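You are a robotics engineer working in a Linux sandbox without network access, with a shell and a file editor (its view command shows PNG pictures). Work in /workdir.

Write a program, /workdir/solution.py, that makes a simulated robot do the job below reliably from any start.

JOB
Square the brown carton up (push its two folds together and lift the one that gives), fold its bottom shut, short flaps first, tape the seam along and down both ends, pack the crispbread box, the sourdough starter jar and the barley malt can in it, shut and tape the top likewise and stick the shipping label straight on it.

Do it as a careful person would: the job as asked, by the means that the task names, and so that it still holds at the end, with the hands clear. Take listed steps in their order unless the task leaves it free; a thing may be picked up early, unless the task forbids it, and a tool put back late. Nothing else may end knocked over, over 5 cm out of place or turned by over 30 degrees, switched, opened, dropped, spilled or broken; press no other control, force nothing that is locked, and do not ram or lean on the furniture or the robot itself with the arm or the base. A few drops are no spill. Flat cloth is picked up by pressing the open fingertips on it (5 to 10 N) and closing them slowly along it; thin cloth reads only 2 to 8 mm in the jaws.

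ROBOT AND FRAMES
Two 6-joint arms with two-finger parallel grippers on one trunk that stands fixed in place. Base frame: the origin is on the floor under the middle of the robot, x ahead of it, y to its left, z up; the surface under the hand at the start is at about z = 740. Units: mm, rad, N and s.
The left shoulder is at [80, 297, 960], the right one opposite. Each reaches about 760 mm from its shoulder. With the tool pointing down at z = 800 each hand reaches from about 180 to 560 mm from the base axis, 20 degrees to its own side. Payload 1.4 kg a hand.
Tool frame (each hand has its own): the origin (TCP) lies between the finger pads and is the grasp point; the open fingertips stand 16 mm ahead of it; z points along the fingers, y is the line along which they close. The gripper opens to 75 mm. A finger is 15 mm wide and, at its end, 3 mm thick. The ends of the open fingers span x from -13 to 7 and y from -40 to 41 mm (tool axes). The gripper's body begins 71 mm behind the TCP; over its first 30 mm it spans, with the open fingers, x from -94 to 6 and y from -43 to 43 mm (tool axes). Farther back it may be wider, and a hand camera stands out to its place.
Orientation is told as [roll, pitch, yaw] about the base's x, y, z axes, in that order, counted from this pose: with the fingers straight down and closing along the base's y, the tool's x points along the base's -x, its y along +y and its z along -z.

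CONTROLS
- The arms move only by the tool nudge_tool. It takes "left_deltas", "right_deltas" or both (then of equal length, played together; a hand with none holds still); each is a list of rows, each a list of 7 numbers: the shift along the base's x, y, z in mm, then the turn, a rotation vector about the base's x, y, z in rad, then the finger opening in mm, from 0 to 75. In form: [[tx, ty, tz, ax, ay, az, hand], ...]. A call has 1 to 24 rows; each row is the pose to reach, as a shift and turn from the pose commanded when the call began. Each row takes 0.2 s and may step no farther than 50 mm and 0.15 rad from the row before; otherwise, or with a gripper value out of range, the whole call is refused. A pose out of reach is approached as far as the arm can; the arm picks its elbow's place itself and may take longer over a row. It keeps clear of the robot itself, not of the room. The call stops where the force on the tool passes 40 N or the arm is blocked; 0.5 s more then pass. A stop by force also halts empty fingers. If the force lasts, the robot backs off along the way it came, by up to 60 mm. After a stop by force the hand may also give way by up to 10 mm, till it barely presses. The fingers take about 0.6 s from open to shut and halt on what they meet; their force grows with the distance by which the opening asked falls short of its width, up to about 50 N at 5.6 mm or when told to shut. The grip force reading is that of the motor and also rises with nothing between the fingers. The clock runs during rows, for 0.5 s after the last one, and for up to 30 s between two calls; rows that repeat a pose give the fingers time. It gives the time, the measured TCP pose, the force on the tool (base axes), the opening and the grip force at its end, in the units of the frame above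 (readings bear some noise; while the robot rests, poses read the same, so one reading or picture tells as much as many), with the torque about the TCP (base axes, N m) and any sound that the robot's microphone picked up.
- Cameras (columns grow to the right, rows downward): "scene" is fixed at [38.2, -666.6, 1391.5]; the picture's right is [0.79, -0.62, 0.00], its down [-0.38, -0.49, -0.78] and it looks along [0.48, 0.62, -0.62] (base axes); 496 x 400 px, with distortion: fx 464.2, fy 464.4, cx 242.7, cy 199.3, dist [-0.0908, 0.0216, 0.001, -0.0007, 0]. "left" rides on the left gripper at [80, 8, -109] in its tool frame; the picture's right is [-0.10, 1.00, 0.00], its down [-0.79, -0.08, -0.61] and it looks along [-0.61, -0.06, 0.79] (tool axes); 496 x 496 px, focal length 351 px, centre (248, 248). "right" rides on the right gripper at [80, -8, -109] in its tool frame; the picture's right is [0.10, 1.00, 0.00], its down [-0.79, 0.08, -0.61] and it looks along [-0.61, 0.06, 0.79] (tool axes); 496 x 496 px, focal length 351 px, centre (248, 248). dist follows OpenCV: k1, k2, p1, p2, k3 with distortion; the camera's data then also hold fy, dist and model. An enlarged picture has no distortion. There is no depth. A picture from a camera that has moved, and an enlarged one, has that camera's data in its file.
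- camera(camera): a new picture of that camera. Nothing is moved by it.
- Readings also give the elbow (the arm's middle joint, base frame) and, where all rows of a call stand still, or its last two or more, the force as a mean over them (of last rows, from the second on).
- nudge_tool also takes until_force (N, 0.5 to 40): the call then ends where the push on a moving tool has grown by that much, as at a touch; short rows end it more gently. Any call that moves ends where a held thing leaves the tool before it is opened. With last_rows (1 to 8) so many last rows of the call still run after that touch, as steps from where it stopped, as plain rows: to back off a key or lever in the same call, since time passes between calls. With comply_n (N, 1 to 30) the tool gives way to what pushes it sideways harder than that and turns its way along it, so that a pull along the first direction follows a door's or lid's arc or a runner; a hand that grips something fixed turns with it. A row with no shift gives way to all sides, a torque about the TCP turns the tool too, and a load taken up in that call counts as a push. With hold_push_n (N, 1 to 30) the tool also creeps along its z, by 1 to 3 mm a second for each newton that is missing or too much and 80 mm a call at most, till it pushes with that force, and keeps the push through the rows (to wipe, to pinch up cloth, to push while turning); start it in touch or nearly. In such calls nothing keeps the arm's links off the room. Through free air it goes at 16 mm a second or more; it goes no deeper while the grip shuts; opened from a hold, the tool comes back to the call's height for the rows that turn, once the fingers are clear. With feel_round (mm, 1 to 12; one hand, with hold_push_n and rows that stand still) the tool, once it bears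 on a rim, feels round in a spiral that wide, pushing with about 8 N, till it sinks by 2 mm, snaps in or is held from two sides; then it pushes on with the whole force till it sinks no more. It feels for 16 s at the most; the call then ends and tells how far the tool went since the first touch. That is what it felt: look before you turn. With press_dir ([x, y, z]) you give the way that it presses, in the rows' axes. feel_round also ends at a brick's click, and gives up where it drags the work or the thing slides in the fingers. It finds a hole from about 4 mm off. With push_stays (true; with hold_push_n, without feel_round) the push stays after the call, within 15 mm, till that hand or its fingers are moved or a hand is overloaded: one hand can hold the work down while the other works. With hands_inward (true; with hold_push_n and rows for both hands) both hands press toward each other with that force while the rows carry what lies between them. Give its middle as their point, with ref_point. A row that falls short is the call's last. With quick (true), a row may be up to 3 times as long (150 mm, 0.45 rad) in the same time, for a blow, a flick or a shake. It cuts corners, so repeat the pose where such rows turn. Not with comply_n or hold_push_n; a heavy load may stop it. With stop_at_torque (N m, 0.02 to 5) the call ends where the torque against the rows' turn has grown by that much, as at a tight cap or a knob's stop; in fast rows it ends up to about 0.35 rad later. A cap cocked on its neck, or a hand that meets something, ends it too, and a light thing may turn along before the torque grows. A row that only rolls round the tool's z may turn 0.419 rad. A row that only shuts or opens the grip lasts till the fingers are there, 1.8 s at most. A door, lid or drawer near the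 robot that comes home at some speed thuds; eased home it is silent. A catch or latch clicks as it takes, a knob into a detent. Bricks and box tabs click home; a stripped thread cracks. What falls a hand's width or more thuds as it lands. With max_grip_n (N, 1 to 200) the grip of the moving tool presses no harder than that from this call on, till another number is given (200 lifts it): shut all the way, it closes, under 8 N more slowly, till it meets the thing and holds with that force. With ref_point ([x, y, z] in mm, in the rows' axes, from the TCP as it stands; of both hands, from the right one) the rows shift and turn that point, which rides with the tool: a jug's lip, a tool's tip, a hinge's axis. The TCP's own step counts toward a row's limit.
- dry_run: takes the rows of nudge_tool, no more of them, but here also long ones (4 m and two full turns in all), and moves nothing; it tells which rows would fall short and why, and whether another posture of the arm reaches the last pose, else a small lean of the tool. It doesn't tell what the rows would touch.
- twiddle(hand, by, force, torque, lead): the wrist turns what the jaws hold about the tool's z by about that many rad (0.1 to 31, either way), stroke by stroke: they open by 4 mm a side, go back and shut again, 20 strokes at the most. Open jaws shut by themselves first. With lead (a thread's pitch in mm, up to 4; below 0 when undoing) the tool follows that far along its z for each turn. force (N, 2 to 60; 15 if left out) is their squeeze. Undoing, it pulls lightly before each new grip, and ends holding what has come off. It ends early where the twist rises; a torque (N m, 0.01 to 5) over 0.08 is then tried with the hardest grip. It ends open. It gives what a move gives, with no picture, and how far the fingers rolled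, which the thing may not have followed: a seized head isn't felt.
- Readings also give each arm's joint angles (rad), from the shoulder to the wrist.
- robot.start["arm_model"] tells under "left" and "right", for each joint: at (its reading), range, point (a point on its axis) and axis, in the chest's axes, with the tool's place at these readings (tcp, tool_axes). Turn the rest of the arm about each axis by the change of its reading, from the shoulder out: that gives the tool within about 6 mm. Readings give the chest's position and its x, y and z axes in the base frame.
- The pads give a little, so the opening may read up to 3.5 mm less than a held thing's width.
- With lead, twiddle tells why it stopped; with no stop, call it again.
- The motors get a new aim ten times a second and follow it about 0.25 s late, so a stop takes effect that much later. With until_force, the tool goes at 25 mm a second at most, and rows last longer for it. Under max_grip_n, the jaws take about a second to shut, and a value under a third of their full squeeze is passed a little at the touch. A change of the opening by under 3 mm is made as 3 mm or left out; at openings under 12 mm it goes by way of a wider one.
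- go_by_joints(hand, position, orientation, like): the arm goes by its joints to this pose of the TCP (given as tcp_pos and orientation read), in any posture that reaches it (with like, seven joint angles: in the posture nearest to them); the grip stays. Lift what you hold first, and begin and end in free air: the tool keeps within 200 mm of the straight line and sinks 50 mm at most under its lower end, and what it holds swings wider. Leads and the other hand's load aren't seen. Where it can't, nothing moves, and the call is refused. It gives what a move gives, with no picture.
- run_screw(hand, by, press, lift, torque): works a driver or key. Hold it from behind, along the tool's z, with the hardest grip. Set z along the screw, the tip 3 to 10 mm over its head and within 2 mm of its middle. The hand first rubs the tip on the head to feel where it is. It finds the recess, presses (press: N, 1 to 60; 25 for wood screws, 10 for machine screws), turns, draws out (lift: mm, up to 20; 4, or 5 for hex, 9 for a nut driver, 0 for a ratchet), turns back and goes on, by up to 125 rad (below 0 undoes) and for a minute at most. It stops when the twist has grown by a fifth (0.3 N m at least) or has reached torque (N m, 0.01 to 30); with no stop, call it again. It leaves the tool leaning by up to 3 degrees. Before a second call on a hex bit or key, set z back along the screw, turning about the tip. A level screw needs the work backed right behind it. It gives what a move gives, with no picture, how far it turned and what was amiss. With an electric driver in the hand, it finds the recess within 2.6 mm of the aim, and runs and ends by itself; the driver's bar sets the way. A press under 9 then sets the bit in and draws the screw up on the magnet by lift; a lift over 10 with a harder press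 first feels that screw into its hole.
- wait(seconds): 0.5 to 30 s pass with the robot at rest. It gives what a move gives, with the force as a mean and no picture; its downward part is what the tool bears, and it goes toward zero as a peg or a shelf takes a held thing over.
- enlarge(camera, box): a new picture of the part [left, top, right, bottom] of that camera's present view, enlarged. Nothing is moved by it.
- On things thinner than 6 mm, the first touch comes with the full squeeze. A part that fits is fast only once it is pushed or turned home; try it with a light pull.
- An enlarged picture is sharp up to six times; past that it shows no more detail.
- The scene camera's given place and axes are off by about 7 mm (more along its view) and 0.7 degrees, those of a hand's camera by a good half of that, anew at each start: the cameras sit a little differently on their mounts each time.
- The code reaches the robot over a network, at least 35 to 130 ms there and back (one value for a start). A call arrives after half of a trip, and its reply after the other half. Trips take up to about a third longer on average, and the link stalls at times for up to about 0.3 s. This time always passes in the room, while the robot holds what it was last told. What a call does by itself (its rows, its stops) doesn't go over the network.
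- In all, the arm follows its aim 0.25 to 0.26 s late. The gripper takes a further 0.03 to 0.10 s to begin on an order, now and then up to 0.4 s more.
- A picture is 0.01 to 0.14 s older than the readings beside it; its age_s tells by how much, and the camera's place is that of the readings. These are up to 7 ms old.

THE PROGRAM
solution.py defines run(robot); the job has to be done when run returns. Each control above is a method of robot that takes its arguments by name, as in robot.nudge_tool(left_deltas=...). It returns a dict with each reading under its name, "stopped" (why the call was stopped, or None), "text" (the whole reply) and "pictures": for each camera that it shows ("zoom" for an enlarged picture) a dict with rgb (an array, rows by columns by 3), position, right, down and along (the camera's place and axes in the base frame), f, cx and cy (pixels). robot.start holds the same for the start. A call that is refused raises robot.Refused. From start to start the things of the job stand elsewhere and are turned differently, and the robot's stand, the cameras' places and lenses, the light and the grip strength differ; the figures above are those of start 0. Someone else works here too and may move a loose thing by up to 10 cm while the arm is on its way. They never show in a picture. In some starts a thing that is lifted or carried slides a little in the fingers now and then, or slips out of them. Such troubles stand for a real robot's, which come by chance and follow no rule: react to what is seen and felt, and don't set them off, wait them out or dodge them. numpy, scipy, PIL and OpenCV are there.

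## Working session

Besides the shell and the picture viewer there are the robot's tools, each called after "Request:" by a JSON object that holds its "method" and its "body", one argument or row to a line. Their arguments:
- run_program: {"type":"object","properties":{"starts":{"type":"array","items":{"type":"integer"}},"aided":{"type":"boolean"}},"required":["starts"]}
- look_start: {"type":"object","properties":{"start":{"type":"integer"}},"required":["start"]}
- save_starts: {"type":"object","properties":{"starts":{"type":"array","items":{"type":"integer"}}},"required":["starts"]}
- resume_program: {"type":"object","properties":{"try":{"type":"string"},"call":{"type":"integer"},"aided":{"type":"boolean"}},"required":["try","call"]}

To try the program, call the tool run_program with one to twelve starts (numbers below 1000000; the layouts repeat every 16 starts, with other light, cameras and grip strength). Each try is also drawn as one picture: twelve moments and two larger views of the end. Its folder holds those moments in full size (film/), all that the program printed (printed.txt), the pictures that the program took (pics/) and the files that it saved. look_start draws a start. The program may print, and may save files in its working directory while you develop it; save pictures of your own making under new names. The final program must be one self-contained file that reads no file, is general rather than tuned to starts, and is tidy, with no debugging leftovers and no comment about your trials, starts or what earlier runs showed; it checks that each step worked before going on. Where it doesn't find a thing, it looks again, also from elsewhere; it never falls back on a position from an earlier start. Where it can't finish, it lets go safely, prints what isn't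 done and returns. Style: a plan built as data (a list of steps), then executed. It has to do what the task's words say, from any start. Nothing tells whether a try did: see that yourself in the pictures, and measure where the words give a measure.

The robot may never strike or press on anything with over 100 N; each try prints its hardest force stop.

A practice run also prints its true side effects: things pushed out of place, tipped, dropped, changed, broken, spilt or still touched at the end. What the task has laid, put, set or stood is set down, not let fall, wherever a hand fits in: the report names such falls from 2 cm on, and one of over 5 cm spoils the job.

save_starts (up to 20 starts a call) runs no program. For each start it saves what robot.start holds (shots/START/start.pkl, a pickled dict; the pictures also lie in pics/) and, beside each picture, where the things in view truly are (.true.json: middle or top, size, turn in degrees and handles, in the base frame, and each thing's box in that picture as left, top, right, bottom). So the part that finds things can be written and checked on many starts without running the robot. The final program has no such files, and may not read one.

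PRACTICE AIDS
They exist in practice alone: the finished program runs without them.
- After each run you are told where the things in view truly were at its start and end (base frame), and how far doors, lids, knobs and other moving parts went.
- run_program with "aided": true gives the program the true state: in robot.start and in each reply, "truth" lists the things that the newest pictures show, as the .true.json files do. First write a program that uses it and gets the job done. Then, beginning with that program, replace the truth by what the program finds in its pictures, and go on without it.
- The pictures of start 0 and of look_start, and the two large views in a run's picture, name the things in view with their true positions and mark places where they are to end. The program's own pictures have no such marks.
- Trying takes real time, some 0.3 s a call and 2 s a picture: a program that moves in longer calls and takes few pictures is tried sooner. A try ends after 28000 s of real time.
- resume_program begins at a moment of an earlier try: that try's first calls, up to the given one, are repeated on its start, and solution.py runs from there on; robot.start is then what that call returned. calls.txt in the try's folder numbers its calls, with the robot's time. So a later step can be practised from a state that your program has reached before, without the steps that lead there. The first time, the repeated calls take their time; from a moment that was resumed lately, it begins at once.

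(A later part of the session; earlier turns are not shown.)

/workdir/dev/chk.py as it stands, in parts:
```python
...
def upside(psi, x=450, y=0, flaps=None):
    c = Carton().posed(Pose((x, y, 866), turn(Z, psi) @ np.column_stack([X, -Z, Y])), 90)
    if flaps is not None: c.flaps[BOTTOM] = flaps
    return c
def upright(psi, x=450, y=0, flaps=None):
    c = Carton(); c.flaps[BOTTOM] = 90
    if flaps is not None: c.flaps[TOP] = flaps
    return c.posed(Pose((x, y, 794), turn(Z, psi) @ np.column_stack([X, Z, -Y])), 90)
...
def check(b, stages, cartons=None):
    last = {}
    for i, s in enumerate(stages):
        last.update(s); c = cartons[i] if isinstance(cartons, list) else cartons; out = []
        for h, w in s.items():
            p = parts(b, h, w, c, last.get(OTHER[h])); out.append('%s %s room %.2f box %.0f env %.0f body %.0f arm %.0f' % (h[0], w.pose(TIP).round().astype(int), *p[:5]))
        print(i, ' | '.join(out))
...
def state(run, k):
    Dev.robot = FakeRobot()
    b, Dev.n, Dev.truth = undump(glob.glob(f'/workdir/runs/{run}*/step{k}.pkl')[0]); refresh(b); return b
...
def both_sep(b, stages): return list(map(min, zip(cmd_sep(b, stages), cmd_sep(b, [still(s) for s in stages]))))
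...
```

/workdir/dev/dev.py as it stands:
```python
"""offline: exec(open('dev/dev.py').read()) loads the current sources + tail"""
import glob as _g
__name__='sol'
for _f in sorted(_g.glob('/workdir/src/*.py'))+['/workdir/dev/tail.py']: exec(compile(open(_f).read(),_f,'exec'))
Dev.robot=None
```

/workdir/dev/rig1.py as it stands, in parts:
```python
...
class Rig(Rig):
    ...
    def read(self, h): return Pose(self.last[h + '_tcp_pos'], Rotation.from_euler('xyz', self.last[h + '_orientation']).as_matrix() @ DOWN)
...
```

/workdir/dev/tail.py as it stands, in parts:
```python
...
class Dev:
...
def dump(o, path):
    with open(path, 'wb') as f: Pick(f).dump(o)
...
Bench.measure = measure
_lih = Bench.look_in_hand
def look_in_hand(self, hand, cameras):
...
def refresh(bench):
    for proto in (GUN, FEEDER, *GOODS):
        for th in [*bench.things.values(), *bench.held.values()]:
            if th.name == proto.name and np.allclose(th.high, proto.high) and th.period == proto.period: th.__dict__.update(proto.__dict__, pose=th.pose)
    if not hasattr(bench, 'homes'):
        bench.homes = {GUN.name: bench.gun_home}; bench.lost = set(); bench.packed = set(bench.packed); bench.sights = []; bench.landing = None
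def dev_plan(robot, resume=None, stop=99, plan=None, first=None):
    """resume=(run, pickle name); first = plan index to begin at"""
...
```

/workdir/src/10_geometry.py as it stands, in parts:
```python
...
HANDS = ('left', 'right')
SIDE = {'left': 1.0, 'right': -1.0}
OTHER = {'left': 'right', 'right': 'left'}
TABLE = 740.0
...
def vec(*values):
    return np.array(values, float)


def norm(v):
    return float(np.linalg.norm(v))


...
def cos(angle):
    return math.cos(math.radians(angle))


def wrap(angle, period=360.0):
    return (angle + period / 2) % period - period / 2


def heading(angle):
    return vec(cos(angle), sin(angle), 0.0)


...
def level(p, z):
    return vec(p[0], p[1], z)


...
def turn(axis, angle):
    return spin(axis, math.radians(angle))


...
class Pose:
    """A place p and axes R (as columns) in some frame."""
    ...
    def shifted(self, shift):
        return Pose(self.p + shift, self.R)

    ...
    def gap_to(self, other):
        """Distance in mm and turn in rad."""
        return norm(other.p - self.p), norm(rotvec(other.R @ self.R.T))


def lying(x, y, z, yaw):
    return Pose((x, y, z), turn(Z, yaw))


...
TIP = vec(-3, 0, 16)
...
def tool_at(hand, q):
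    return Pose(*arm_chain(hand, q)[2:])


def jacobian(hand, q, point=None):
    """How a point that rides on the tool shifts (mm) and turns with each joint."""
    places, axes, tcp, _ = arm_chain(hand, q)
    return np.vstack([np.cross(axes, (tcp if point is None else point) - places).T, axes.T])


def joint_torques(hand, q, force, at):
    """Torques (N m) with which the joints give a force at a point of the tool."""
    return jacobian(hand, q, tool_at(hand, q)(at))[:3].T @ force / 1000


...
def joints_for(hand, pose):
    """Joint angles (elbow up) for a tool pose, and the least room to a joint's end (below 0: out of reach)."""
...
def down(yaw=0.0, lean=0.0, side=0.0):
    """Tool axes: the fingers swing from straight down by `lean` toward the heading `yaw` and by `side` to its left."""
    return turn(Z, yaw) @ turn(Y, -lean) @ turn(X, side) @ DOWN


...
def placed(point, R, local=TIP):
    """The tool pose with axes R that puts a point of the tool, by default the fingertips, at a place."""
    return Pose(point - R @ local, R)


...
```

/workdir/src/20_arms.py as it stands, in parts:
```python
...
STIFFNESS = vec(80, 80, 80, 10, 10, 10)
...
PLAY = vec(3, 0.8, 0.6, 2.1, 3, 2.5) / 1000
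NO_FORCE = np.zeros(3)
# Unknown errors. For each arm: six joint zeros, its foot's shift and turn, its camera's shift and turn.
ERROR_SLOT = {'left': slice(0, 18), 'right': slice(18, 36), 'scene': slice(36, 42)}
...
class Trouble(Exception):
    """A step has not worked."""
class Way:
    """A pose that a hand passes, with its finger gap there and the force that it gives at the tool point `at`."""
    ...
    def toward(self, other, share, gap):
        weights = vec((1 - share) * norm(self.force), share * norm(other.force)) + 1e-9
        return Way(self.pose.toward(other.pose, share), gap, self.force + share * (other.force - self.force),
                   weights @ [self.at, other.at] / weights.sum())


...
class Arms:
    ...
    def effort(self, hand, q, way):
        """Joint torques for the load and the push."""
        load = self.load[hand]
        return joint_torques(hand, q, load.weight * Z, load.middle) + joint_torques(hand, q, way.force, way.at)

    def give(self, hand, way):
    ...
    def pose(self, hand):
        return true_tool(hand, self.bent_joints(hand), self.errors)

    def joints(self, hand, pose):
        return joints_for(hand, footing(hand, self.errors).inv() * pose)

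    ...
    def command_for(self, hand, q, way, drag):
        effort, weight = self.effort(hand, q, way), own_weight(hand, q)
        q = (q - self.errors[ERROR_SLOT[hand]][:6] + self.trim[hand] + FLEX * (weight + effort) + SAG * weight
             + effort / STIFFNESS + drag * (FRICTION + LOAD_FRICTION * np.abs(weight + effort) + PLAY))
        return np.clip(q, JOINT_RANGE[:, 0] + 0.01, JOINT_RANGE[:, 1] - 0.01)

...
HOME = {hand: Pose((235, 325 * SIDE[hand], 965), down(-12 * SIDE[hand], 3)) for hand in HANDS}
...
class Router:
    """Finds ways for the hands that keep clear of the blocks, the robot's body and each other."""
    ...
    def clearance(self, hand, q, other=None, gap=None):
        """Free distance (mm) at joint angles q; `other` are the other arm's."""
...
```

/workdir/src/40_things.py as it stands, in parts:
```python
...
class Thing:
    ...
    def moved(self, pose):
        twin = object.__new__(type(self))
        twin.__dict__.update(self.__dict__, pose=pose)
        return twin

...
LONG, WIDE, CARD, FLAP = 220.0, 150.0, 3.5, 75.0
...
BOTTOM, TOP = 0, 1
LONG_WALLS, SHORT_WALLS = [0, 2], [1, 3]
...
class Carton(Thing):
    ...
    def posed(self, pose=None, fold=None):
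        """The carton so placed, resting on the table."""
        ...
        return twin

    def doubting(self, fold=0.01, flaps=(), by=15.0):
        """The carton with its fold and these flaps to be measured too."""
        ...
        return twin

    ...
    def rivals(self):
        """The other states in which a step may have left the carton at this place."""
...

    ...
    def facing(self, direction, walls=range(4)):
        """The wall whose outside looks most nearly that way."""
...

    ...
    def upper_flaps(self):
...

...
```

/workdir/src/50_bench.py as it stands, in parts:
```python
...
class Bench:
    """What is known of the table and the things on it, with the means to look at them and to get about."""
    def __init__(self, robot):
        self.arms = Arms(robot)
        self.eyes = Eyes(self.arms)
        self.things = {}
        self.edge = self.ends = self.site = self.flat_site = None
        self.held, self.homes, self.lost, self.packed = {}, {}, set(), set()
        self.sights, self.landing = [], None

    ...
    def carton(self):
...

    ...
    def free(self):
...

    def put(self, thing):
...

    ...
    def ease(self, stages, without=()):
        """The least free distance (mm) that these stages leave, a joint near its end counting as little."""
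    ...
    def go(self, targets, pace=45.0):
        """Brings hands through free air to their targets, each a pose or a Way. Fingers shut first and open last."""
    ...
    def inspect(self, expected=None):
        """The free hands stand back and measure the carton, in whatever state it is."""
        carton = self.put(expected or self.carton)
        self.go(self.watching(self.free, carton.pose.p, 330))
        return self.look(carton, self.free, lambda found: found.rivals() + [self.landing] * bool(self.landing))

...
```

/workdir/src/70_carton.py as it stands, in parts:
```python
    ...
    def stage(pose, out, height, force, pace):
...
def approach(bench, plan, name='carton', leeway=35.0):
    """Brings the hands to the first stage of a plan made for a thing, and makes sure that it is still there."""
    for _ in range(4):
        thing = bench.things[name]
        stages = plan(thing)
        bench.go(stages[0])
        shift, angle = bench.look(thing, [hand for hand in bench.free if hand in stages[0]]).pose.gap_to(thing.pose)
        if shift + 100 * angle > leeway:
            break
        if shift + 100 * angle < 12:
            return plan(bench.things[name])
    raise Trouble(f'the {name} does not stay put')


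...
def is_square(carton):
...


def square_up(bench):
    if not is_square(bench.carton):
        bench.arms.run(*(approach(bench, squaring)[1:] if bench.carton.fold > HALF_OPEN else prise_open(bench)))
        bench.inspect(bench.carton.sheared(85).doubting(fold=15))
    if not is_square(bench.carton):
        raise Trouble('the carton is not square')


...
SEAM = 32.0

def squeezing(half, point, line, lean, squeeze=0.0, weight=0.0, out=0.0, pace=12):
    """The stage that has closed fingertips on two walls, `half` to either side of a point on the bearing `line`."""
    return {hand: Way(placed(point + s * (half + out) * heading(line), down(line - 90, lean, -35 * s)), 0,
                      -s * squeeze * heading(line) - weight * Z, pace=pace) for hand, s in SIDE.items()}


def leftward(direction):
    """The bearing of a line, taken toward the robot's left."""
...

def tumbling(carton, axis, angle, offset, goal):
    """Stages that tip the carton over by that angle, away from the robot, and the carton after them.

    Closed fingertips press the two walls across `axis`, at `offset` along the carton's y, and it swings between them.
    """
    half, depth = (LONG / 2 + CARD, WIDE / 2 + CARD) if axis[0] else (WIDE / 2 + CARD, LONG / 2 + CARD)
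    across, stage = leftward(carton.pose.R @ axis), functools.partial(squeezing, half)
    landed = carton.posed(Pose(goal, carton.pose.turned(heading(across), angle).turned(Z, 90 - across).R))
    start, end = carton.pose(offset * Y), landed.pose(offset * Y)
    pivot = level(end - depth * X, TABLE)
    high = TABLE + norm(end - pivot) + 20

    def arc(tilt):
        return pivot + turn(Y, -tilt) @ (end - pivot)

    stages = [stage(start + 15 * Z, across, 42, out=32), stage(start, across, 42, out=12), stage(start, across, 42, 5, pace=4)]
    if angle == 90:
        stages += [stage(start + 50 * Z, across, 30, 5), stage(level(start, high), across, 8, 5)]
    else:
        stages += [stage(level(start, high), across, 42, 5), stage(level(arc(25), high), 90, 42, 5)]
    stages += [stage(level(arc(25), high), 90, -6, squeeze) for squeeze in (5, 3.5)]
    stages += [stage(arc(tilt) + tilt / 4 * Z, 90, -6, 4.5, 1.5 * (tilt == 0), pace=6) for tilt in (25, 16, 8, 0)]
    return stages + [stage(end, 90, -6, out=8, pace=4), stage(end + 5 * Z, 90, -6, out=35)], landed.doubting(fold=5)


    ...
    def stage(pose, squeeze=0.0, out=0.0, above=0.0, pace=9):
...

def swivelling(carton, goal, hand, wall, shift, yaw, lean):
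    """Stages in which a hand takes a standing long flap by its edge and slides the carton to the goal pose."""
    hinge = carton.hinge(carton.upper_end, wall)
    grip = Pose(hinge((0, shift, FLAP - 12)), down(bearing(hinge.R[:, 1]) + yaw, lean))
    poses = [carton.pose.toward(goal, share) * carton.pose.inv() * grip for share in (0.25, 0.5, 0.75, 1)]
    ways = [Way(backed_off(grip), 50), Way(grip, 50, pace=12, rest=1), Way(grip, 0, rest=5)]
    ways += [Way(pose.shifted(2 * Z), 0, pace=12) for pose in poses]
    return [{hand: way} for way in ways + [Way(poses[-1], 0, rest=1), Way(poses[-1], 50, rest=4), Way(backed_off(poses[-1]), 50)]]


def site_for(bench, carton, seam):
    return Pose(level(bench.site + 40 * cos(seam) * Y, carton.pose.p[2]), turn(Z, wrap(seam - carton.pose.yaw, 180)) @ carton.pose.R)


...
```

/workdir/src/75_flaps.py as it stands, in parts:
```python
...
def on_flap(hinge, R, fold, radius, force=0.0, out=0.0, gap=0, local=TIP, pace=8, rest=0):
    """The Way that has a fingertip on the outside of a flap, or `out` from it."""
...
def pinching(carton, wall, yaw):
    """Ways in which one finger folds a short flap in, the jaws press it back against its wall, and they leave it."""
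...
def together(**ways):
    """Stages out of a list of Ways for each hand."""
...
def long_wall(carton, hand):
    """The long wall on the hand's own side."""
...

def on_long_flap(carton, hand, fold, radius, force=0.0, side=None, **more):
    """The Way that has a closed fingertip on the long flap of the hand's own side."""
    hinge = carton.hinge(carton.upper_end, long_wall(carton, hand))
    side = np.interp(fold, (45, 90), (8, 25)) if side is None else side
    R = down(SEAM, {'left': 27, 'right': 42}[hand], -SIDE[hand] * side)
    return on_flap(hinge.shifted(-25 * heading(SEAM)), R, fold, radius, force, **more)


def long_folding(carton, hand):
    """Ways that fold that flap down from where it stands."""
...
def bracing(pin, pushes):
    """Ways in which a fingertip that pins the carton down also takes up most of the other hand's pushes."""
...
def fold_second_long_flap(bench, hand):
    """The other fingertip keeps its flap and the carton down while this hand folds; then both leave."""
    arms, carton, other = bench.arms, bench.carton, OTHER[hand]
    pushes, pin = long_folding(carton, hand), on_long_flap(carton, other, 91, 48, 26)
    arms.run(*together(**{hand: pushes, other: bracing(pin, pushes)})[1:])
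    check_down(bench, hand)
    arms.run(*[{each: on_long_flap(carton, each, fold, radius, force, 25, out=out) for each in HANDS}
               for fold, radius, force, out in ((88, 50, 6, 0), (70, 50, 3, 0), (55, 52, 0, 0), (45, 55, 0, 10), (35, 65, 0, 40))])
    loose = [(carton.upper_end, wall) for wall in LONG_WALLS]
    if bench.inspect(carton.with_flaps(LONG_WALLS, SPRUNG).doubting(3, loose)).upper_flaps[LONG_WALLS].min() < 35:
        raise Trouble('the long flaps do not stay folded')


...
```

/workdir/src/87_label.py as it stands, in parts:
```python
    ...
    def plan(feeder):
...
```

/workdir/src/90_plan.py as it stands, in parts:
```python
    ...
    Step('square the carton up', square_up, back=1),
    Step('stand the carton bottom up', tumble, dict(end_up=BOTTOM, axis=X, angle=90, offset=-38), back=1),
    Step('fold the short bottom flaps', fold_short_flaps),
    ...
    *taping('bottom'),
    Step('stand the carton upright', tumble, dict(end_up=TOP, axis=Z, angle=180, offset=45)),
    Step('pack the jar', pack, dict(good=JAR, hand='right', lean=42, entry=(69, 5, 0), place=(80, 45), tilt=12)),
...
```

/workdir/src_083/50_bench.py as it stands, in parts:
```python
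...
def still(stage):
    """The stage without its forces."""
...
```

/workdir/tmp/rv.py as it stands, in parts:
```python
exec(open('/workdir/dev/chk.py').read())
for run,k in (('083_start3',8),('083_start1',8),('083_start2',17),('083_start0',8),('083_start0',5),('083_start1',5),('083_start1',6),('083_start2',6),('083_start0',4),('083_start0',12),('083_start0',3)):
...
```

```bash
cd /workdir; cat src/30_vision.py; sed -n 1,12p runs/085_start5/log.txt | cut -c1-200; grep -n "label feeder" runs/085_start*/log.txt | head; grep -n "def views_at" -A12 dev/*.py
```

```text
# ---------------------------------------------------------------- pictures

FINGER = np.vstack([box_corners((-12, -2, 15), (7, 6, 19)), box_corners((-30, -2, -56), (8, 25, -50)),
                    box_corners((-82, -2, -71), (8, 30, -66))])


def ramp(values, none, full):
    return np.clip((values - none) / (full - none), 0, 1)


def sample(image, uv, outside=0.0):
    """Values of a picture at places (..., 2)."""
    flat = (uv.reshape(-1, 2) - 0.5).astype(np.float32)
    flat = np.pad(flat, ((0, 256 - len(flat) % 256), (0, 0))).reshape(-1, 256, 2)
    values = cv2.remap(image, flat, None, cv2.INTER_LINEAR, borderValue=outside)
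    return values.reshape(-1, *image.shape[2:])[:uv.size // 2].reshape(uv.shape[:-1] + image.shape[2:])


class View:
    """A picture, with the state of the arms when it was taken."""

    def __init__(self, arms, camera, picture, whites):
        self.camera = camera
        self.rgb = cv2.GaussianBlur(np.asarray(picture['rgb'], np.float32), (0, 0), 0.7) + 4
        self.size = vec(*self.rgb.shape[1::-1])
        self.focal, self.centre = picture['f'], vec(picture['cx'], picture['cy'])
        left, _, right = np.linalg.svd(np.column_stack([picture[k] for k in ('right', 'down', 'along')]))
        self.told = Pose(picture['position'], left @ right)
        self.joints = {hand: arms.bent_joints(hand) for hand in HANDS}
        self.gaps = {hand: arms.opening(hand) for hand in HANDS}
        self.shake = np.zeros(6) + 1e-6
        if camera in HANDS:
            self.told = arms.reading(camera).inv() * self.told
            self.shake = vec(0.7, 0.7, 0.7, 0.002, 0.002, 0.002) * (1 + norm(arms.goal[camera].force) / 3)
        self.whites, self.maps, self.brightness = whites, {}, None
        self.add_white(self.eye(arms.errors))

    def add_white(self, eye):
        """The table's colour, where enough of it shows, goes to this camera's list."""
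        spots = np.array([(x, y, TABLE) for x in range(330, 640, 8) for y in range(-420, 420, 8)])
        colours = sample(self.rgb, self.pixels(eye, spots)[0], math.nan)
        colours = colours[np.isfinite(colours[:, 0]) & (colours[:, 1] > 70)]
        if len(colours) > 150:
            blue = colours[:, 2]
            white = np.median(colours[(blue >= np.percentile(blue, 65)) & (blue <= np.percentile(blue, 90))], 0)
            if white[0] < 1.55 * white[2]:
                self.whites.setdefault(self.camera, []).append(white)
                self.brightness = white[1]

    def eye(self, errors):
        """The camera's true pose."""
        own = errors[ERROR_SLOT[self.camera]]
        if self.camera == 'scene':
            return displaced(self.told, own)
        return true_tool(self.camera, self.joints[self.camera], errors) * displaced(self.told, own[12:])

    def eye_by_errors(self, errors):
        """How the camera shifts and turns with each unknown error."""
        change = np.zeros((6, len(errors)))
        if self.camera == 'scene':
            change[:, ERROR_SLOT['scene']] = np.eye(6)
        else:
            q = self.joints[self.camera] + errors[ERROR_SLOT[self.camera]][:6]
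            place, by_foot = footing(self.camera, errors).inv()(self.eye(errors).p), np.eye(6)
            by_foot[:3, 3:] = -skew(place - FOOT[self.camera])
            change[:, ERROR_SLOT[self.camera]] = np.hstack(
                [jacobian(self.camera, q, place), by_foot, np.kron(np.eye(2), tool_at(self.camera, q).R)])
        return change

    def pixels(self, eye, points):
        seen = eye.inv()(points)
        return self.centre + self.focal * seen[..., :2] / np.maximum(seen[..., 2:], 1.0), seen[..., 2]

    def colour(self, kind):
        """For each pixel, how much it looks like that kind of surface (0 to 1)."""
        if not self.maps:
            white = np.median(self.whites.get(self.camera, [vec(205, 192, 174)]), 0)
            white = white * (self.brightness or white[1]) / white[1]
            red, green, blue = np.moveaxis(np.log(self.rgb / white).astype(np.float32), 2, 0)
            u, v, light = red - green, green - blue, np.exp(green)
            warm, off = (0.48 * u + 0.875 * v) / 0.33, np.abs(0.875 * u - 0.48 * v)
            plain = ramp(np.hypot(u, v), 0.24, 0.14)
            self.maps = {
                'card': ramp(warm, 0.15, 0.9) * ramp(off, 0.25, 0.15) * ramp(light, 0.08, 0.16),
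                'orange': ramp(warm, 0.7, 1.9) * ramp(off, 0.4, 0.25),
                'red': ramp(u - 0.5 * v, 0.12, 0.65),
                'green': ramp(-u, 0.06, 0.33) * ramp(v, -0.08, 0.0),
                'blue': ramp(-v - 0.3 * u, 0.12, 0.4),
                'dark': plain * ramp(light, 0.7, 0.45),
                'pale': ramp(light, 0.45, 0.85) * ramp(np.hypot(u, v), 0.26, 0.12),
                'light': light}
        return self.maps[kind]

    def hidden(self, errors, depth):
        """1 where the robot may stand in front of something at that depth."""
        eye, mask = self.eye(errors), np.zeros(self.rgb.shape[:2], np.float32)
        for hand in HANDS:
            if hand == self.camera:
                mask[int(0.73 * len(mask)):] = 1
                for side in (1, -1):
                    finger = (FINGER + self.gaps[hand] / 2 * Y) * (1, side, 1)
                    uv = self.pixels(eye, true_tool(hand, self.joints[hand], errors)(finger))[0]
                    cv2.fillConvexPoly(mask, cv2.convexHull(uv.astype(np.int32)), 1.0)
            else:
                q = self.joints[hand] + errors[ERROR_SLOT[hand]][:6]
                middles, radii = arm_balls(hand, q, hand_balls(hand, self.gaps[hand]))
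                for uv, far, radius in zip(*self.pixels(eye, footing(hand, errors)(middles)), radii):
                    if radius < far < depth + 100:
                        cv2.circle(mask, tuple(int(k) for k in uv), int(self.focal * (radius + 3) / far), 1.0, -1)
        return mask


class Outline:
    """Spots along the outline of convex parts in a view: each lies on the edge between two corners.

    A 'blank' part only hides the outline of others; a 'pale' one is drawn on top of them.
    """

    def __init__(self, view, eye, parts, spacing):
        corners = np.vstack([corners for _, corners in parts])
        uv, depth = view.pixels(eye, corners)
        cover = np.zeros(view.rgb.shape[:2], np.float32)
        spots, first = [np.zeros((0, 6))], 0
        for number, (_, own) in enumerate(parts):
            index, first = np.arange(first, first + len(own)), first + len(own)
            if depth[index].min() < 20:
                continue
            ring = index[cv2.convexHull(uv[index].astype(np.float32), returnPoints=False)[:, 0]]
            cv2.fillConvexPoly(cover, np.round(16 * (uv[ring] - 0.5)).astype(np.int32), 1.0, shift=4)
            sides = uv[np.roll(ring, -1)] - uv[ring]
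            lengths = np.linalg.norm(sides, axis=1) + 1e-9
            along = np.arange(spacing / 2, lengths.sum(), spacing)
            side = np.searchsorted(np.cumsum(lengths), along)
            share = 1 - (np.cumsum(lengths)[side] - along) / lengths[side]
            outward = sides[side, ::-1] * (1, -1) / lengths[side, None]
            spots.append(np.column_stack([ring[side], np.roll(ring, -1)[side], share, outward, 0 * side + number]))
        spots = np.vstack(spots)
        start, end, share = spots[:, 0].astype(int), spots[:, 1].astype(int), spots[:, 2]
        self.uv = uv[start] + share[:, None] * (uv[end] - uv[start])
        kinds = np.array([kind for kind, _ in parts])[spots[:, 5].astype(int)]
        covered = np.maximum(*(sample(cover, self.uv + k * spots[:, 3:5]) for k in (2.0, 4.0)))
        keep = ((covered < 0.3) | (kinds == 'pale')) & (kinds != 'blank')
        share = share * depth[start] / (share * depth[start] + (1 - share) * depth[end])
        self.start, self.end, self.share, self.uv = start[keep], end[keep], share[keep, None], self.uv[keep]
        self.outward, self.kinds, self.depth = spots[keep, 3:5], kinds[keep], float(np.mean(depth))

    def points(self, corners):
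        return corners[self.start] + self.share * (corners[self.end] - corners[self.start])

    def measure(self, view, hidden, reach):
        """Where the colour ends along each spot's normal: the pixel, whether it was found, whether it could be."""
        width = max(6, int(reach))
        offsets = np.arange(-2 * math.ceil(reach) - width, 2 * math.ceil(reach) + width + 1) / 2
        places = self.uv[:, None] + offsets[:, None] * self.outward[:, None]
        profile = np.zeros(places.shape[:2])
        for kind in set(self.kinds):
            profile[self.kinds == kind] = sample(view.colour(kind), places[self.kinds == kind])
        sums = [np.cumsum(values, 1) for values in (profile, sample(hidden, places, 1.0))]
        inner, outer = sums[0][:, width:-width] - sums[0][:, :-2 * width], sums[0][:, 2 * width:] - sums[0][:, width:-width]
        blind = sums[1][:, 2 * width:] - sums[1][:, :-2 * width] > 0.5
        middles = offsets[width:-width] + 0.25
        step = (inner - outer) / width
        best = np.argmax(np.where(blind, -1, step) - 0.15 * np.abs(middles) / reach, 1)
        rows, at = np.arange(len(best)), np.clip(best, 1, len(middles) - 2)
        before, here, after = (step[rows, at + k] for k in (-1, 0, 1))
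        found = (here > 0.4) & ~blind[rows, at] & (at == best)
        fine = np.clip(0.25 * (after - before) / np.maximum(2 * here - before - after, 1e-3), -0.5, 0.5)
        return self.uv + (middles[at] + fine)[:, None] * self.outward, found, ~blind[:, len(middles) // 2] | found


class Eyes:
    """Finds things by their outlines, and learns the arms' and cameras' errors while it does."""

    def __init__(self, arms):
        self.arms = arms
        self.scene = {k: v for k, v in arms.robot.start['pictures']['scene'].items() if k != 'rgb'}
        self.frame = arms.robot.start['pictures']['scene']['rgb'].shape[1::-1]
        self.whites = {}

    def hand_view(self, hand):
        return View(self.arms, hand, self.arms.call('camera', camera=hand)['pictures'][hand], self.whites)

    def scene_view(self, point, width):
        """The scene camera's view of a patch that wide round a point."""
        seen = [np.dot(point - vec(*self.scene['position']), self.scene[k]) for k in ('right', 'down', 'along')]
        size = np.minimum(self.scene['f'] * width / seen[2], self.frame)
        middle = vec(self.scene['cx'], self.scene['cy']) + self.scene['f'] * vec(*seen[:2]) / seen[2]
        corner = np.clip(middle - size / 2, 0, self.frame - size)
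        reply = self.arms.call('enlarge', camera='scene', box=[int(k) for k in (*corner, *(corner + size))])
        return View(self.arms, 'scene', reply['pictures']['zoom'], self.whites)

    def patches(self, thing, views, taken):
        """The thing moved to the places where most of its colour shows, outside the taken blocks."""
        kind, corners = thing.parts()[0]
        grid = np.array([[(x, y, corners[:, 2].mean()) for y in range(-620, 621, 10)] for x in range(220, 860, 10)])
        shade = np.nan_to_num(self.shade(views, grid, kind))
        for other in taken:
            shade *= off_block(grid[..., None, :], 0, *other) > 10
        shade = cv2.GaussianBlur(shade, (0, 0), min(6.0, thing.girth / 120))
        for _ in range(3):
            place = grid[np.unravel_index(np.argmax(shade), shade.shape)]
            shade[np.linalg.norm(grid - place, axis=-1) < 90] = 0
            yield thing.moved(Pose(level(place, thing.pose.p[2]), thing.pose.R))

    def search(self, thing, views, span, turns, step):
        """The thing shifted over the table and turned to where its outline fits best."""
        ticks = np.arange(-span, span + 1, step)
        shifts = np.array([(x, y, 0.0) for x in ticks for y in ticks])
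        scores = np.zeros((len(turns), len(shifts)))
        for view in views:
            eye, soft = view.eye(self.arms.errors), {}
            depth = float(view.pixels(eye, thing.pose.p)[1])
            if depth < 60:
                continue
            width = max(2.0, 0.8 * step * view.focal / depth)
            shown = 1 - view.hidden(self.arms.errors, depth)
            for row, angle in zip(scores, turns):
                parts = thing.moved(thing.pose.turned(Z, angle)).parts()
                outline = Outline(view, eye, parts, max(width, thing.girth / 70 * view.focal / depth))
                uv = view.pixels(eye, shifts[:, None] + outline.points(np.vstack([c for _, c in parts])))[0]
                for kind in set(outline.kinds):
                    if kind not in soft:
                        soft[kind] = cv2.GaussianBlur((view.colour(kind) - 0.5) * shown, (0, 0), width / 2)
                    own = outline.kinds == kind
                    inner, outer = (sample(soft[kind], uv[:, own] + k * width * outline.outward[own]) for k in (-1, 1))
                    row += np.minimum(inner, -outer).clip(-0.15, None).sum(1) / len(own)
        angle, shift = np.unravel_index(np.argmax(scores), scores.shape)
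        return thing.moved(thing.pose.turned(Z, turns[angle]).shifted(shifts[shift]))

    def fit(self, thing, views, reaches=(12, 8, 5, 3, 2), learn=True):
        """The thing as it fits the views best, or None where too little of its outline is borne out."""
        own, known = len(thing.spread), len(self.arms.errors)
        x = np.zeros(own + known + 6 * len(views))
        prior = np.diag(np.concatenate([thing.spread, np.ones(known)] + [view.shake for view in views]) ** -2.0)
        prior[own:own + known, own:own + known] = np.linalg.inv(self.arms.doubt)
        hidden = {}

        def corners_at(values):
            return np.vstack([corners for _, corners in thing.varied(values).parts()])

        for reach in reaches:
            errors, corners = self.arms.errors + x[own:own + known], corners_at(x[:own])
            parts = thing.varied(x[:own]).parts()
            by_own = np.stack([(corners_at(x[:own] + 0.01 * e) - corners) / 0.01 for e in np.eye(own)], -1)
            sights, could = [], 0
            for number, view in enumerate(views):
                slot = slice(own + known + 6 * number, own + known + 6 * number + 6)
                eye = view.eye(errors)
                eye = Pose(eye.p + x[slot][:3], from_rotvec(x[slot][3:]) @ eye.R)
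                outline = Outline(view, eye, parts, 5.0)
                if not len(outline.uv) or outline.depth < 60:
                    continue
                if number not in hidden:
                    hidden[number] = view.hidden(errors, outline.depth)
                scale = view.focal / outline.depth
                pixels, found, visible = outline.measure(view, hidden[number], max(2.0, reach * scale))
                points = outline.points(corners)
                uv, depth = view.pixels(eye, points)
                slant = np.sum((uv - view.centre) * outline.outward, 1) / view.focal
                pull = np.column_stack([outline.outward, -slant]) @ eye.R.T * (view.focal / depth[:, None])
                by_eye = np.hstack([-pull, np.cross(pull, points - eye.p)])
                rows = np.zeros((len(uv), len(x)))
                moves = by_own[outline.start] + outline.share[..., None] * (by_own[outline.end] - by_own[outline.start])
                rows[:, :own] = np.einsum('nk,nkp->np', pull, moves)
                rows[:, own:own + known], rows[:, slot] = by_eye @ view.eye_by_errors(errors), by_eye
                noise = max(0.7, 0.6 * scale, reach * scale / 4)
                sights.append(np.column_stack([rows, np.sum((pixels - uv) * outline.outward, 1)])[found] / noise)
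                could += visible.sum()
            sights = np.vstack(sights + [np.zeros((0, len(x) + 1))])
            rows, misses, change = sights[:, :-1], sights[:, -1], np.zeros(len(x))
            for softness in (9, 4, 2, 1.5, 1.5):
                weights = 0.15 / (1 + (misses - rows @ change) ** 2 / softness)
                knowledge = prior + rows.T @ (weights[:, None] * rows)
                change = np.linalg.solve(knowledge, rows.T @ (weights * misses) - prior @ x)
            x += change
        borne_out = np.sum(np.abs(misses - rows @ change) < 2.5)
        doubt = np.linalg.inv(knowledge)
        fitted = thing.varied(x[:own])
        fitted.match, fitted.doubt = borne_out / max(could, 1), np.sqrt(np.diag(doubt)[:own])
        if borne_out < 20 or fitted.match < thing.least_match:
            return None
        if learn:
            self.arms.errors = self.arms.errors + x[own:own + known]
            self.arms.doubt = doubt[own:own + known, own:own + known] + np.diag((0.01 * ERROR_SIZE) ** 2)
        return fitted

    def shade(self, views, points, kind):
        """How much each point looks like that kind of surface, as a mean over the views that show it."""
        total, count = np.zeros(points.shape[:-1]), np.zeros(points.shape[:-1])
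        for view in views:
            eye = view.eye(self.arms.errors)
            uv, depth = view.pixels(eye, points)
            shown = (depth > 60) & (sample(view.hidden(self.arms.errors, depth.mean()), uv, 1.0) < 0.5)
            total, count = total + shown * sample(view.colour(kind), uv), count + shown
        return np.where(count > 0, total / np.maximum(count, 1), math.nan)
== step 0 after call 0 clock 0.0 real 0 find the things
TROUBLE 0 Trouble('the label feeder is not to be seen') survey:1390
[25]  true [419.0 15.7 746.6] ex[   8 -100    0] ey[100   8   0] yaw -85.4 fold 2 
Could not find the things: the label feeder is not to be seen.
== recover after call 25
[26]  l tip=[239.6 325.1 951.8] e=[0.7 -0.1 1.2] eR=[-0.1 0.2 0.2] F=[-2.7 0.5 -2.6] gap=74.9
[27]  l tip=[239.7 325.7 1010.6] e=[3.1 0.9 0.1] eR=[0.3 -0.7 0.1] F=[-2.9 1.2 -2.0] gap=74.9
[28]  r tip=[237.9 -324.6 951.2] e=[0.2 -0.0 -0.5] eR=[-0.1 0.1 0.4] F=[-3.2 -0.4 -2.9] gap=74.9
[29]  r tip=[240.2 -324.9 990.9] e=[2.5 -0.3 -0.8] eR=[-0.1 -0.5 0.6] F=[-3.5 -0.3 -2.3] gap=74.9
   recovered; held {} packed set()
== step 0 after call 29 clock 46.9 real 73 find the things
edge 255.0 ends [-354.8 502.8]
runs/085_start0/log.txt:5:   label feeder [588.2 367.5 815.0] yaw -11.3 | err [-5.8 0.5 0.0] yaw -102.0 tilt 0 m=0.86
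runs/085_start5/log.txt:2:TROUBLE 0 Trouble('the label feeder is not to be seen') survey:1390
runs/085_start5/log.txt:4:Could not find the things: the label feeder is not to be seen.
runs/085_start5/log.txt:15:   label feeder [492.3 414.4 815.0] yaw 22.9 | err [-2.7 -0.6 0.0] yaw -67.0 tilt 0 m=0.82
dev/chk.py:64:def views_at(run, k, n=3, back=0):
dev/chk.py-65-    """the bench at the start of step k and the last n pictures before it (arms must not have moved since)"""
dev/chk.py-66-    b = state(run, k); d = glob.glob(f'/workdir/runs/{run}*')[0]
dev/chk.py-67-    calls = [int(l.split()[0]) for l in open(d + '/calls.txt') if l.split()[-1] in ('camera', 'enlarge')]
dev/chk.py-68-    fs = [p for p in sorted(glob.glob(d + '/pics/*.png'), key=lambda p: int(os.path.basename(p).split('_')[0])) if not os.path.basename(p).startswith('000')]
dev/chk.py-69-    got = [f for c, f in zip(calls[::-1], fs[::-1]) if c <= Dev.n][:n][::-1]; out = []
dev/chk.py-70-    for f in got:
dev/chk.py-71-        j = json.load(open(f[:-4] + '.json')); j['rgb'] = np.array(Image.open(f).convert('RGB')); cam = f[:-4].split('_')[-1]
dev/chk.py-72-        out.append(View(b.arms, 'scene' if cam == 'zoom' else cam, j, b.eyes.whites))
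dev/chk.py-73-    Dev.arms = b.arms; Dev.sheets = False
dev/chk.py-74-    return b, out
```

```bash
cd /workdir; grep -n "def both_sep" -A14 dev/chk.py; cat > tmp/t1.py <<'E'
exec(open('/workdir/dev/chk.py').read())
b=state('085_start0','6'); a=b.arms
def lead(h,w):
    q=a.joints(h,w.pose)[0]; cmd=tool_at(h,a.command_for(h,q,w,np.zeros(6))); free=tool_at(h,a.command_for(h,q,Way(w.pose),np.zeros(6)))
    s,an=free.gap_to(cmd); return f'{s:.0f}mm {an:.2f}rad'
def olf(carton, hand, fold, radius, force, lean, side=25, **more):
    hinge = carton.hinge(carton.upper_end, long_wall(carton, hand))
    return on_flap(hinge.shifted(-25 * heading(SEAM)), down(SEAM, lean, -SIDE[hand] * side), fold, radius, force, **more)
for c in (upside(32,450,34,[0,92,0,92]),upright(32,450,34,[0,92,0,92])):
  b.put(c)
  for pinh in HANDS:
   for lean in (20,27,33,42):
    hand=OTHER[pinh]
    pushes,pin=long_folding(c,hand),olf(c,pinh,91,48,22,lean)
    st=together(**{hand: pushes, pinh: bracing(pin, pushes)})[1:]
    st+=[{each: olf(c, each, fold, radius, force, lean if each==pinh else {'left': 27, 'right': 42}[each], out=out) for each in HANDS} for fold, radius, force, out in ((88, 50, 6, 0), (70, 50, 3, 0), (55, 52, 0, 0), (45, 55, 0, 10), (35, 65, 0, 40))]
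    print(pinh,lean,lead(pinh,pin),both_sep(b,st), 'room %.2f'%min(joints_for(pinh,s[pinh].pose)[1] for s in st))
c=upside(32,450,34,[52,92,52,92])
for lean in (25,30,35,40):
    lid=c.lid(); w=Way(placed(lid((66, 0, 2)), down(lid.yaw + 180, lean)), 50, -22 * Z); print('straddle',lean,lead('right',w))
E
python3 tmp/t1.py
```

```text
61:def both_sep(b, stages): return list(map(min, zip(cmd_sep(b, stages), cmd_sep(b, [still(s) for s in stages]))))
62-import json
63-from PIL import Image
64-def views_at(run, k, n=3, back=0):
65-    """the bench at the start of step k and the last n pictures before it (arms must not have moved since)"""
66-    b = state(run, k); d = glob.glob(f'/workdir/runs/{run}*')[0]
67-    calls = [int(l.split()[0]) for l in open(d + '/calls.txt') if l.split()[-1] in ('camera', 'enlarge')]
68-    fs = [p for p in sorted(glob.glob(d + '/pics/*.png'), key=lambda p: int(os.path.basename(p).split('_')[0])) if not os.path.basename(p).startswith('000')]
69-    got = [f for c, f in zip(calls[::-1], fs[::-1]) if c <= Dev.n][:n][::-1]; out = []
70-    for f in got:
71-        j = json.load(open(f[:-4] + '.json')); j['rgb'] = np.array(Image.open(f).convert('RGB')); cam = f[:-4].split('_')[-1]
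72-        out.append(View(b.arms, 'scene' if cam == 'zoom' else cam, j, b.eyes.whites))
73-    Dev.arms = b.arms; Dev.sheets = False
74-    return b, outTraceback (most recent call last):
  File "/workdir/tmp/t1.py", line 17, in <module>
    print(pinh,lean,lead(pinh,pin),both_sep(b,st), 'room %.2f'%min(joints_for(pinh,s[pinh].pose)[1] for s in st))
                                   ~~~~~~~~^^^^^^
  File "<string>", line 61, in both_sep
NameError: name 'still' is not defined. Did you mean: 'tell'?
```

```bash
cd /workdir; python3 - <<'E'
s=open('dev/chk.py').read()
s=s.replace("def both_sep(","def still(stage): return {h: Way(w.pose, w.gap) for h, w in stage.items()}\ndef both_sep(")
open('dev/chk.py','w').write(s)
E
python3 tmp/t1.py
```

```text
left 20 141mm 0.50rad [82, 71, 51, 35, 19, 25, 44, 46, 45, 54, 64, 87, 143] room 0.74
left 27 149mm 0.53rad [84, 72, 49, 31, 19, 26, 44, 47, 45, 54, 65, 87, 143] room 0.81
left 33 154mm 0.56rad [88, 75, 47, 31, 21, 29, 46, 47, 46, 54, 65, 88, 143] room 0.88
left 42 159mm 0.58rad [93, 82, 52, 35, 25, 36, 48, 48, 46, 55, 66, 88, 144] room 1.00
right 20 106mm 0.34rad [89, 77, 63, 47, 34, 43, 47, 46, 44, 53, 64, 87, 146] room 0.04
right 27 119mm 0.40rad [92, 81, 62, 45, 32, 39, 47, 46, 45, 53, 64, 87, 142] room 0.37
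right 33 132mm 0.45rad [99, 89, 68, 50, 36, 40, 47, 46, 45, 54, 64, 87, 143] room 0.58
right 42 152mm 0.53rad [97, 87, 74, 57, 42, 41, 46, 47, 45, 54, 65, 87, 143] room 0.87
left 20 146mm 0.50rad [82, 71, 56, 40, 27, 35, 46, 46, 45, 53, 64, 87, 143] room 1.02
left 27 154mm 0.53rad [84, 72, 55, 38, 29, 37, 47, 47, 45, 54, 65, 87, 143] room 0.95
left 33 159mm 0.55rad [88, 77, 55, 41, 31, 40, 46, 47, 45, 54, 65, 88, 143] room 0.90
left 42 162mm 0.57rad [93, 82, 60, 43, 36, 41, 48, 48, 46, 55, 66, 89, 144] room 0.82
right 20 111mm 0.34rad [88, 77, 60, 44, 33, 43, 47, 46, 44, 53, 64, 87, 142] room 0.44
right 27 124mm 0.40rad [92, 80, 62, 45, 32, 40, 47, 46, 45, 53, 64, 87, 142] room 0.68
right 33 137mm 0.45rad [99, 88, 69, 52, 40, 44, 47, 46, 45, 54, 64, 87, 143] room 0.87
right 42 157mm 0.52rad [97, 87, 74, 57, 42, 41, 46, 47, 45, 54, 65, 87, 143] room 0.98
straddle 25 105mm 0.37rad
straddle 30 119mm 0.43rad
straddle 35 134mm 0.48rad
straddle 40 149mm 0.53rad
```

```bash
cd /workdir; cat > tmp/t1.py <<'E'
exec(open('/workdir/dev/chk.py').read())
b=state('085_start0','5'); a=b.arms
for y in (0,60,90,120):
  for x in (430,460):
    c=upside(90,x,y); b.put(c)
    P={hand: pinching(c, c.facing(s * Y), 0) for hand, s in SIDE.items()}
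    st=sum([together(**{h:P[h][i] for h in HANDS}) for i in range(3)],[])
    goal=site_for(b,c,SEAM)
    ch=max(itertools.product(HANDS, LONG_WALLS, (-70, -35, 0, 35, 70), (0, 180), (15, 28, 42)), key=lambda choice: min(40.0, b.ease(swivelling(c, goal, *choice), ['carton'])) - 0.03 * abs(choice[2]))
    print(x,y,'ease %.0f'%b.ease(st,['carton']),min(both_sep(b,st)),ch,'%.0f'%b.ease(swivelling(c, goal, *ch), ['carton']))
b=state('085_start5','4_1'); c=b.carton; print(c.pose.p,c.pose.yaw)
for p,yaw in (((385,-10),-109),((360,-44),-114),((360,60),-66),((400,0),-130),((520,100),-60)):
  c=c.posed(lying(*p,800,yaw)); b.put(c); goal=c.posed(lying(450,40,800,-90)).pose
  out=[]
  for lean in (0,10,20,30,42):
    def stage(pose, squeeze=0.0, out=0.0, above=0.0, pace=9):
        return squeezing(LONG / 2 + CARD, pose.p + (15 + above) * Z, leftward(pose.R @ X), lean, squeeze, 0, out, pace)
    st=[stage(c.pose,out=32,above=15),stage(c.pose),stage(c.pose.toward(goal,.5)),stage(goal),stage(goal,out=35,above=5)]
    out.append('%d: %.0f'%(lean,b.ease(st,['carton'])))
  print(p,yaw,out)
E
python3 tmp/t1.py
```

```text
430 0 ease 23 38 ('right', 2, 0, 0, 42) 60
460 0 ease 24 42 ('right', 2, 0, 0, 42) 60
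430 60 ease 17 40 ('right', 2, 0, 0, 42) 60
460 60 ease 4 43 ('right', 2, 0, 0, 42) 60
430 90 ease 2 42 ('right', 2, 0, 0, 42) 60
460 90 ease -33 42 ('right', 2, 0, 0, 42) 60
430 120 ease -33 45 ('right', 2, 0, 0, 42) 60
460 120 ease -53 49 ('right', 2, 0, 0, 42) 60
[385.2 -10.7 817.9] -109.18554411027748
(385, -10) -109 ['0: 50', '10: 60', '20: 40', '30: 21', '42: 2']
(360, -44) -114 ['0: 48', '10: 36', '20: 18', '30: -6', '42: -37']
(360, 60) -66 ['0: 45', '10: 30', '20: 18', '30: -6', '42: -39']
(400, 0) -130 ['0: -82', '10: -44', '20: 22', '30: -0', '42: -19']
(520, 100) -60 ['0: -208', '10: -156', '20: -104', '30: -56', '42: 50']
```

```bash
cd /workdir; python3 - <<'E'
p='src/70_carton.py'; s=open(p).read()
a=s.index("def tumbling(carton"); b=s.index("def swivelling(")
new='''def hold_on(carton):
    """The bearing of the line on which two fingertips take the carton, and half its width there."""
    axis, width = (X, LONG) if abs(carton.pose.R[2, 2]) > 0.7 else (Z, WIDE)
    return leftward(carton.pose.R @ axis), width / 2 + CARD


def tumbling(carton, goal):
    """Stages that tip the carton over away from the robot till it stands, and the carton after each quarter turn.

    Closed fingertips press two walls near the end that is to come up, and the carton swings between them.
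    """
    (across, half), quarters = hold_on(carton), 1 + carton.standing
    stage, depth = functools.partial(squeezing, half), (LONG + WIDE) / 2 + 2 * CARD - half
    turned = [carton.posed(Pose(goal, carton.pose.turned(heading(across), 90 * k).turned(Z, 90 - across).R))
              for k in range(quarters, 0, -1)]
    offset = math.copysign(38 if depth < half else 45, turned[0].pose.R[2, 1]) * Y
    start, end = carton.pose(offset), turned[0].pose(offset)
    pivot = level(end - depth * X, TABLE)
    high = TABLE + norm(end - pivot) + 22

    def arc(tilt):
        return pivot + turn(Y, -tilt) @ (end - pivot)

    stages = [stage(start + 15 * Z, across, 42, out=32), stage(start, across, 42, out=12), stage(start, across, 42, 5, pace=4)]
    if carton.standing:
        stages += [stage(level(start, high), across, 42, 5), stage(level(arc(25), high), 90, 42, 5)]
    else:
        stages += [stage(start + 50 * Z, across, 30, 5.5), stage(level(start, high + 6), across, 8, 5.5, pace=8, rest=8)]
    stages += [stage(level(arc(25), high), 90, -6, squeeze, pace=8) for squeeze in (5, 3.5)]
    stages += [stage(arc(tilt) + tilt / 4 * Z, 90, -6, 4.5, 1.5 * (tilt == 0), pace=6) for tilt in (25, 16, 8, 0)]
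    return stages + [stage(end, 90, -6, out=8, pace=4), stage(end + 5 * Z, 90, -6, out=35)], turned


def tumble(bench, end_up):
    """Tips the carton over in the air and sets it down with that end up."""
    def is_over():
        return bench.carton.standing and bench.carton.upper_end == end_up

    if not is_over():
        bring_round(bench)
        goal = level(vec(max(455.0, bench.edge + (100 if hold_on(bench.carton)[1] > 100 else 135)), 0), TABLE)
        stages = approach(bench, lambda carton: tumbling(carton, goal)[0])
        landed, *bench.landings = *tumbling(bench.carton, goal)[1], bench.carton
        bench.arms.run(*stages[1:])
        bench.inspect(landed.doubting(fold=5))
    if not is_over():
        raise Trouble('the carton has not gone over')
    bench.landings = []


def sliding(carton, goal, lean):
    """Stages in which closed fingertips take the carton by two walls and slide it to the goal pose."""
    def stage(pose, squeeze=0.0, out=0.0, above=0.0, pace=9):
        line, half = hold_on(carton.moved(pose))
        return squeezing(half, pose.p + (15 * carton.standing + above) * Z, line, lean, squeeze, 0, out, pace)

    return [stage(carton.pose, out=32, above=15), stage(carton.pose, out=12), stage(carton.pose, 6, pace=4),
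            *[stage(carton.pose.toward(goal, share), 6) for share in (0.25, 0.5, 0.75, 1)],
            stage(goal, out=8, pace=4), stage(goal, out=35, above=5)]


'''
s=s[:a]+new+s[b:]
a=s.index("def site_for(")
new='''def site_for(bench, seam):
    """The carton's pose at the site; lying, it has an end toward the robot."""
    carton, seam = bench.carton, seam * bench.carton.standing
    R = turn(Z, wrap(seam + 90 - hold_on(carton)[0], 180)) @ carton.pose.R
    return Pose(level(bench.site + 40 * cos(seam) * Y, carton.pose.p[2]), R)


def at_site(bench, seam=SEAM):
    goal, exact = site_for(bench, seam), bench.carton.standing and seam == SEAM
    shift = (bench.carton.pose.p - goal.p) * (1, 1 if bench.carton.standing else 0.25, 0)
    return norm(shift) < (25 if exact else 35) and bench.carton.pose.gap_to(goal)[1] < (0.11 if exact else 0.22)


def bring_round(bench, seam=SEAM):
    """Brings the carton to the site, with its long walls on the bearing `seam`, unless it is there."""
    for _ in range(4):
        if at_site(bench, seam):
            return
        carton, goal = bench.carton, site_for(bench, seam)
        can_pinch = carton.standing and carton.upper_flaps[LONG_WALLS].max() < 20
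        if can_pinch and max(abs(hold_on(carton)[0] - 90), seam) > 50:
            hand, *hold = max(itertools.product(HANDS, LONG_WALLS, (-70, -35, 0, 35, 70), (0, 180), (15, 28, 42)), key=lambda choice: min(
                40.0, bench.ease(swivelling(carton, goal, *choice), ['carton'])) - 0.03 * abs(choice[2]))
            bench.go({OTHER[hand]: HOME[OTHER[hand]]})
            stages = approach(bench, lambda seen: swivelling(seen, goal, hand, *hold))
        else:
            lean = max((30, 20, 42, 10), key=lambda slant: min(25.0, bench.ease(sliding(carton, goal, slant), ['carton'])))
            stages = approach(bench, lambda seen: sliding(seen, goal, lean))
        bench.arms.run(*stages[1:])
        bench.inspect(bench.carton.moved(goal).doubting(fold=5))
    raise Trouble('the carton does not come round')
'''
s=s[:a]+new
s=s.replace("def squeezing(half, point, line, lean, squeeze=0.0, weight=0.0, out=0.0, pace=12):","def squeezing(half, point, line, lean, squeeze=0.0, weight=0.0, out=0.0, pace=12, rest=0):")
s=s.replace("-s * squeeze * heading(line) - weight * Z, pace=pace) for hand","-s * squeeze * heading(line) - weight * Z, TIP, pace, rest) for hand")
s=s.replace('''        stages = plan(thing)
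        bench.go(stages[0])
''','''        stages = plan(thing)
        if any(Router(bench.arms, []).clearance(hand, joints_for(hand, way.pose)[0], gap=way.gap) < -8
               for stage in stages for hand, way in stage.items()):
            raise Trouble(f'the {name} is too near the robot')
        bench.go(stages[0])
''')
open(p,'w').write(s)

p='src/50_bench.py'; s=open(p).read()
s=s.replace("self.sights, self.landing = [], None","self.sights, self.landings = [], []")
s=s.replace("found.rivals() + [self.landing] * bool(self.landing))","found.rivals() + self.landings)")
open(p,'w').write(s)
p='src/90_plan.py'; s=open(p).read()
s=s.replace("dict(end_up=BOTTOM, axis=X, angle=90, offset=-38)","dict(end_up=BOTTOM)").replace("dict(end_up=TOP, axis=Z, angle=180, offset=45)","dict(end_up=TOP)")
open(p,'w').write(s)

p='src/20_arms.py'; s=open(p).read()
s=s.replace('''        """Joint torques for the load and the push."""
        load = self.load[hand]
        return joint_torques(hand, q, load.weight * Z, load.middle) + joint_torques(hand, q, way.force, way.at)
''','''        """Joint torques for the load and the push; a push is kept below what would count as a blocked arm."""
        load, push = self.load[hand], joint_torques(hand, q, way.force, way.at)
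        if norm(way.force) > 15:
            push /= max(1.0, norm(jacobian(hand, q)[3:] @ (push / STIFFNESS)) / MOST_LEAD)
        return joint_torques(hand, q, load.weight * Z, load.middle) + push
''')
s=s.replace("NO_FORCE = np.zeros(3)\n","MOST_LEAD = 0.52\nNO_FORCE = np.zeros(3)\n")
open(p,'w').write(s)

p='src/75_flaps.py'; s=open(p).read()
s=s.replace('''def on_long_flap(carton, hand, fold, radius, force=0.0, side=None, **more):''','''def on_long_flap(carton, hand, fold, radius, force=0.0, side=None, lean=None, **more):''')
s=s.replace("R = down(SEAM, {'left': 27, 'right': 42}[hand], -SIDE[hand] * side)","R = down(SEAM, lean or {'left': 27, 'right': 42}[hand], -SIDE[hand] * side)")
s=s.replace("on_long_flap(carton, other, 91, 48, 26)","on_long_flap(carton, other, 91, 48, 24, lean=30)")
s=s.replace("on_long_flap(carton, each, fold, radius, force, 25, out=out)","on_long_flap(carton, each, fold, radius, force, 25, 30, out=out)")
open(p,'w').write(s)

p='dev/tail.py'; s=open(p).read()
s=s.replace("    if not hasattr(bench, 'homes'):","    if not hasattr(bench, 'landings'): bench.landings = []\n    if not hasattr(bench, 'homes'):")
s=s.replace("_lih = Bench.look_in_hand",'''_find = Bench.find
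def find(self, thing, views):
    r = _find(self, thing, views)
    if not Dev.mock and (r is None or r.match < 0.6):
        print(f'[{Dev.n}] find', thing.name, r and 'm=%.2f' % r.match); self.arms.reply = {a: b for a, b in self.arms.reply.items() if a != 'pictures'}
        dump((self, thing, views), f'find{Dev.n:03d}_{thing.name.split()[-1]}.pkl')
    return r
Bench.find = find
_lih = Bench.look_in_hand''')
open(p,'w').write(s)
E
cat > dev/exp.py <<'E'
def run(robot):
    dev_plan(robot)
E
dev/build; grep -n "landing" dev/dry.py; for l in 0 5; do python3 dev/dry.py $l | tail -5; done
```

```text
2587 lines
dry 0 calls 470 pictures 137 sim s 829 cpu 30
dry 5 calls 483 pictures 141 sim s 847 cpu 39
```

```bash
cd /workdir; python3 - <<'E'
p='src/70_carton.py'; s=open(p).read()
s=s.replace('''def square_up(bench):
    if not is_square(bench.carton):
''','''def square_up(bench):
    if bench.carton.standing:
        return
    if not is_square(bench.carton):
''')
open(p,'w').write(s)
E
dev/build
```

```text
2589 lines
```

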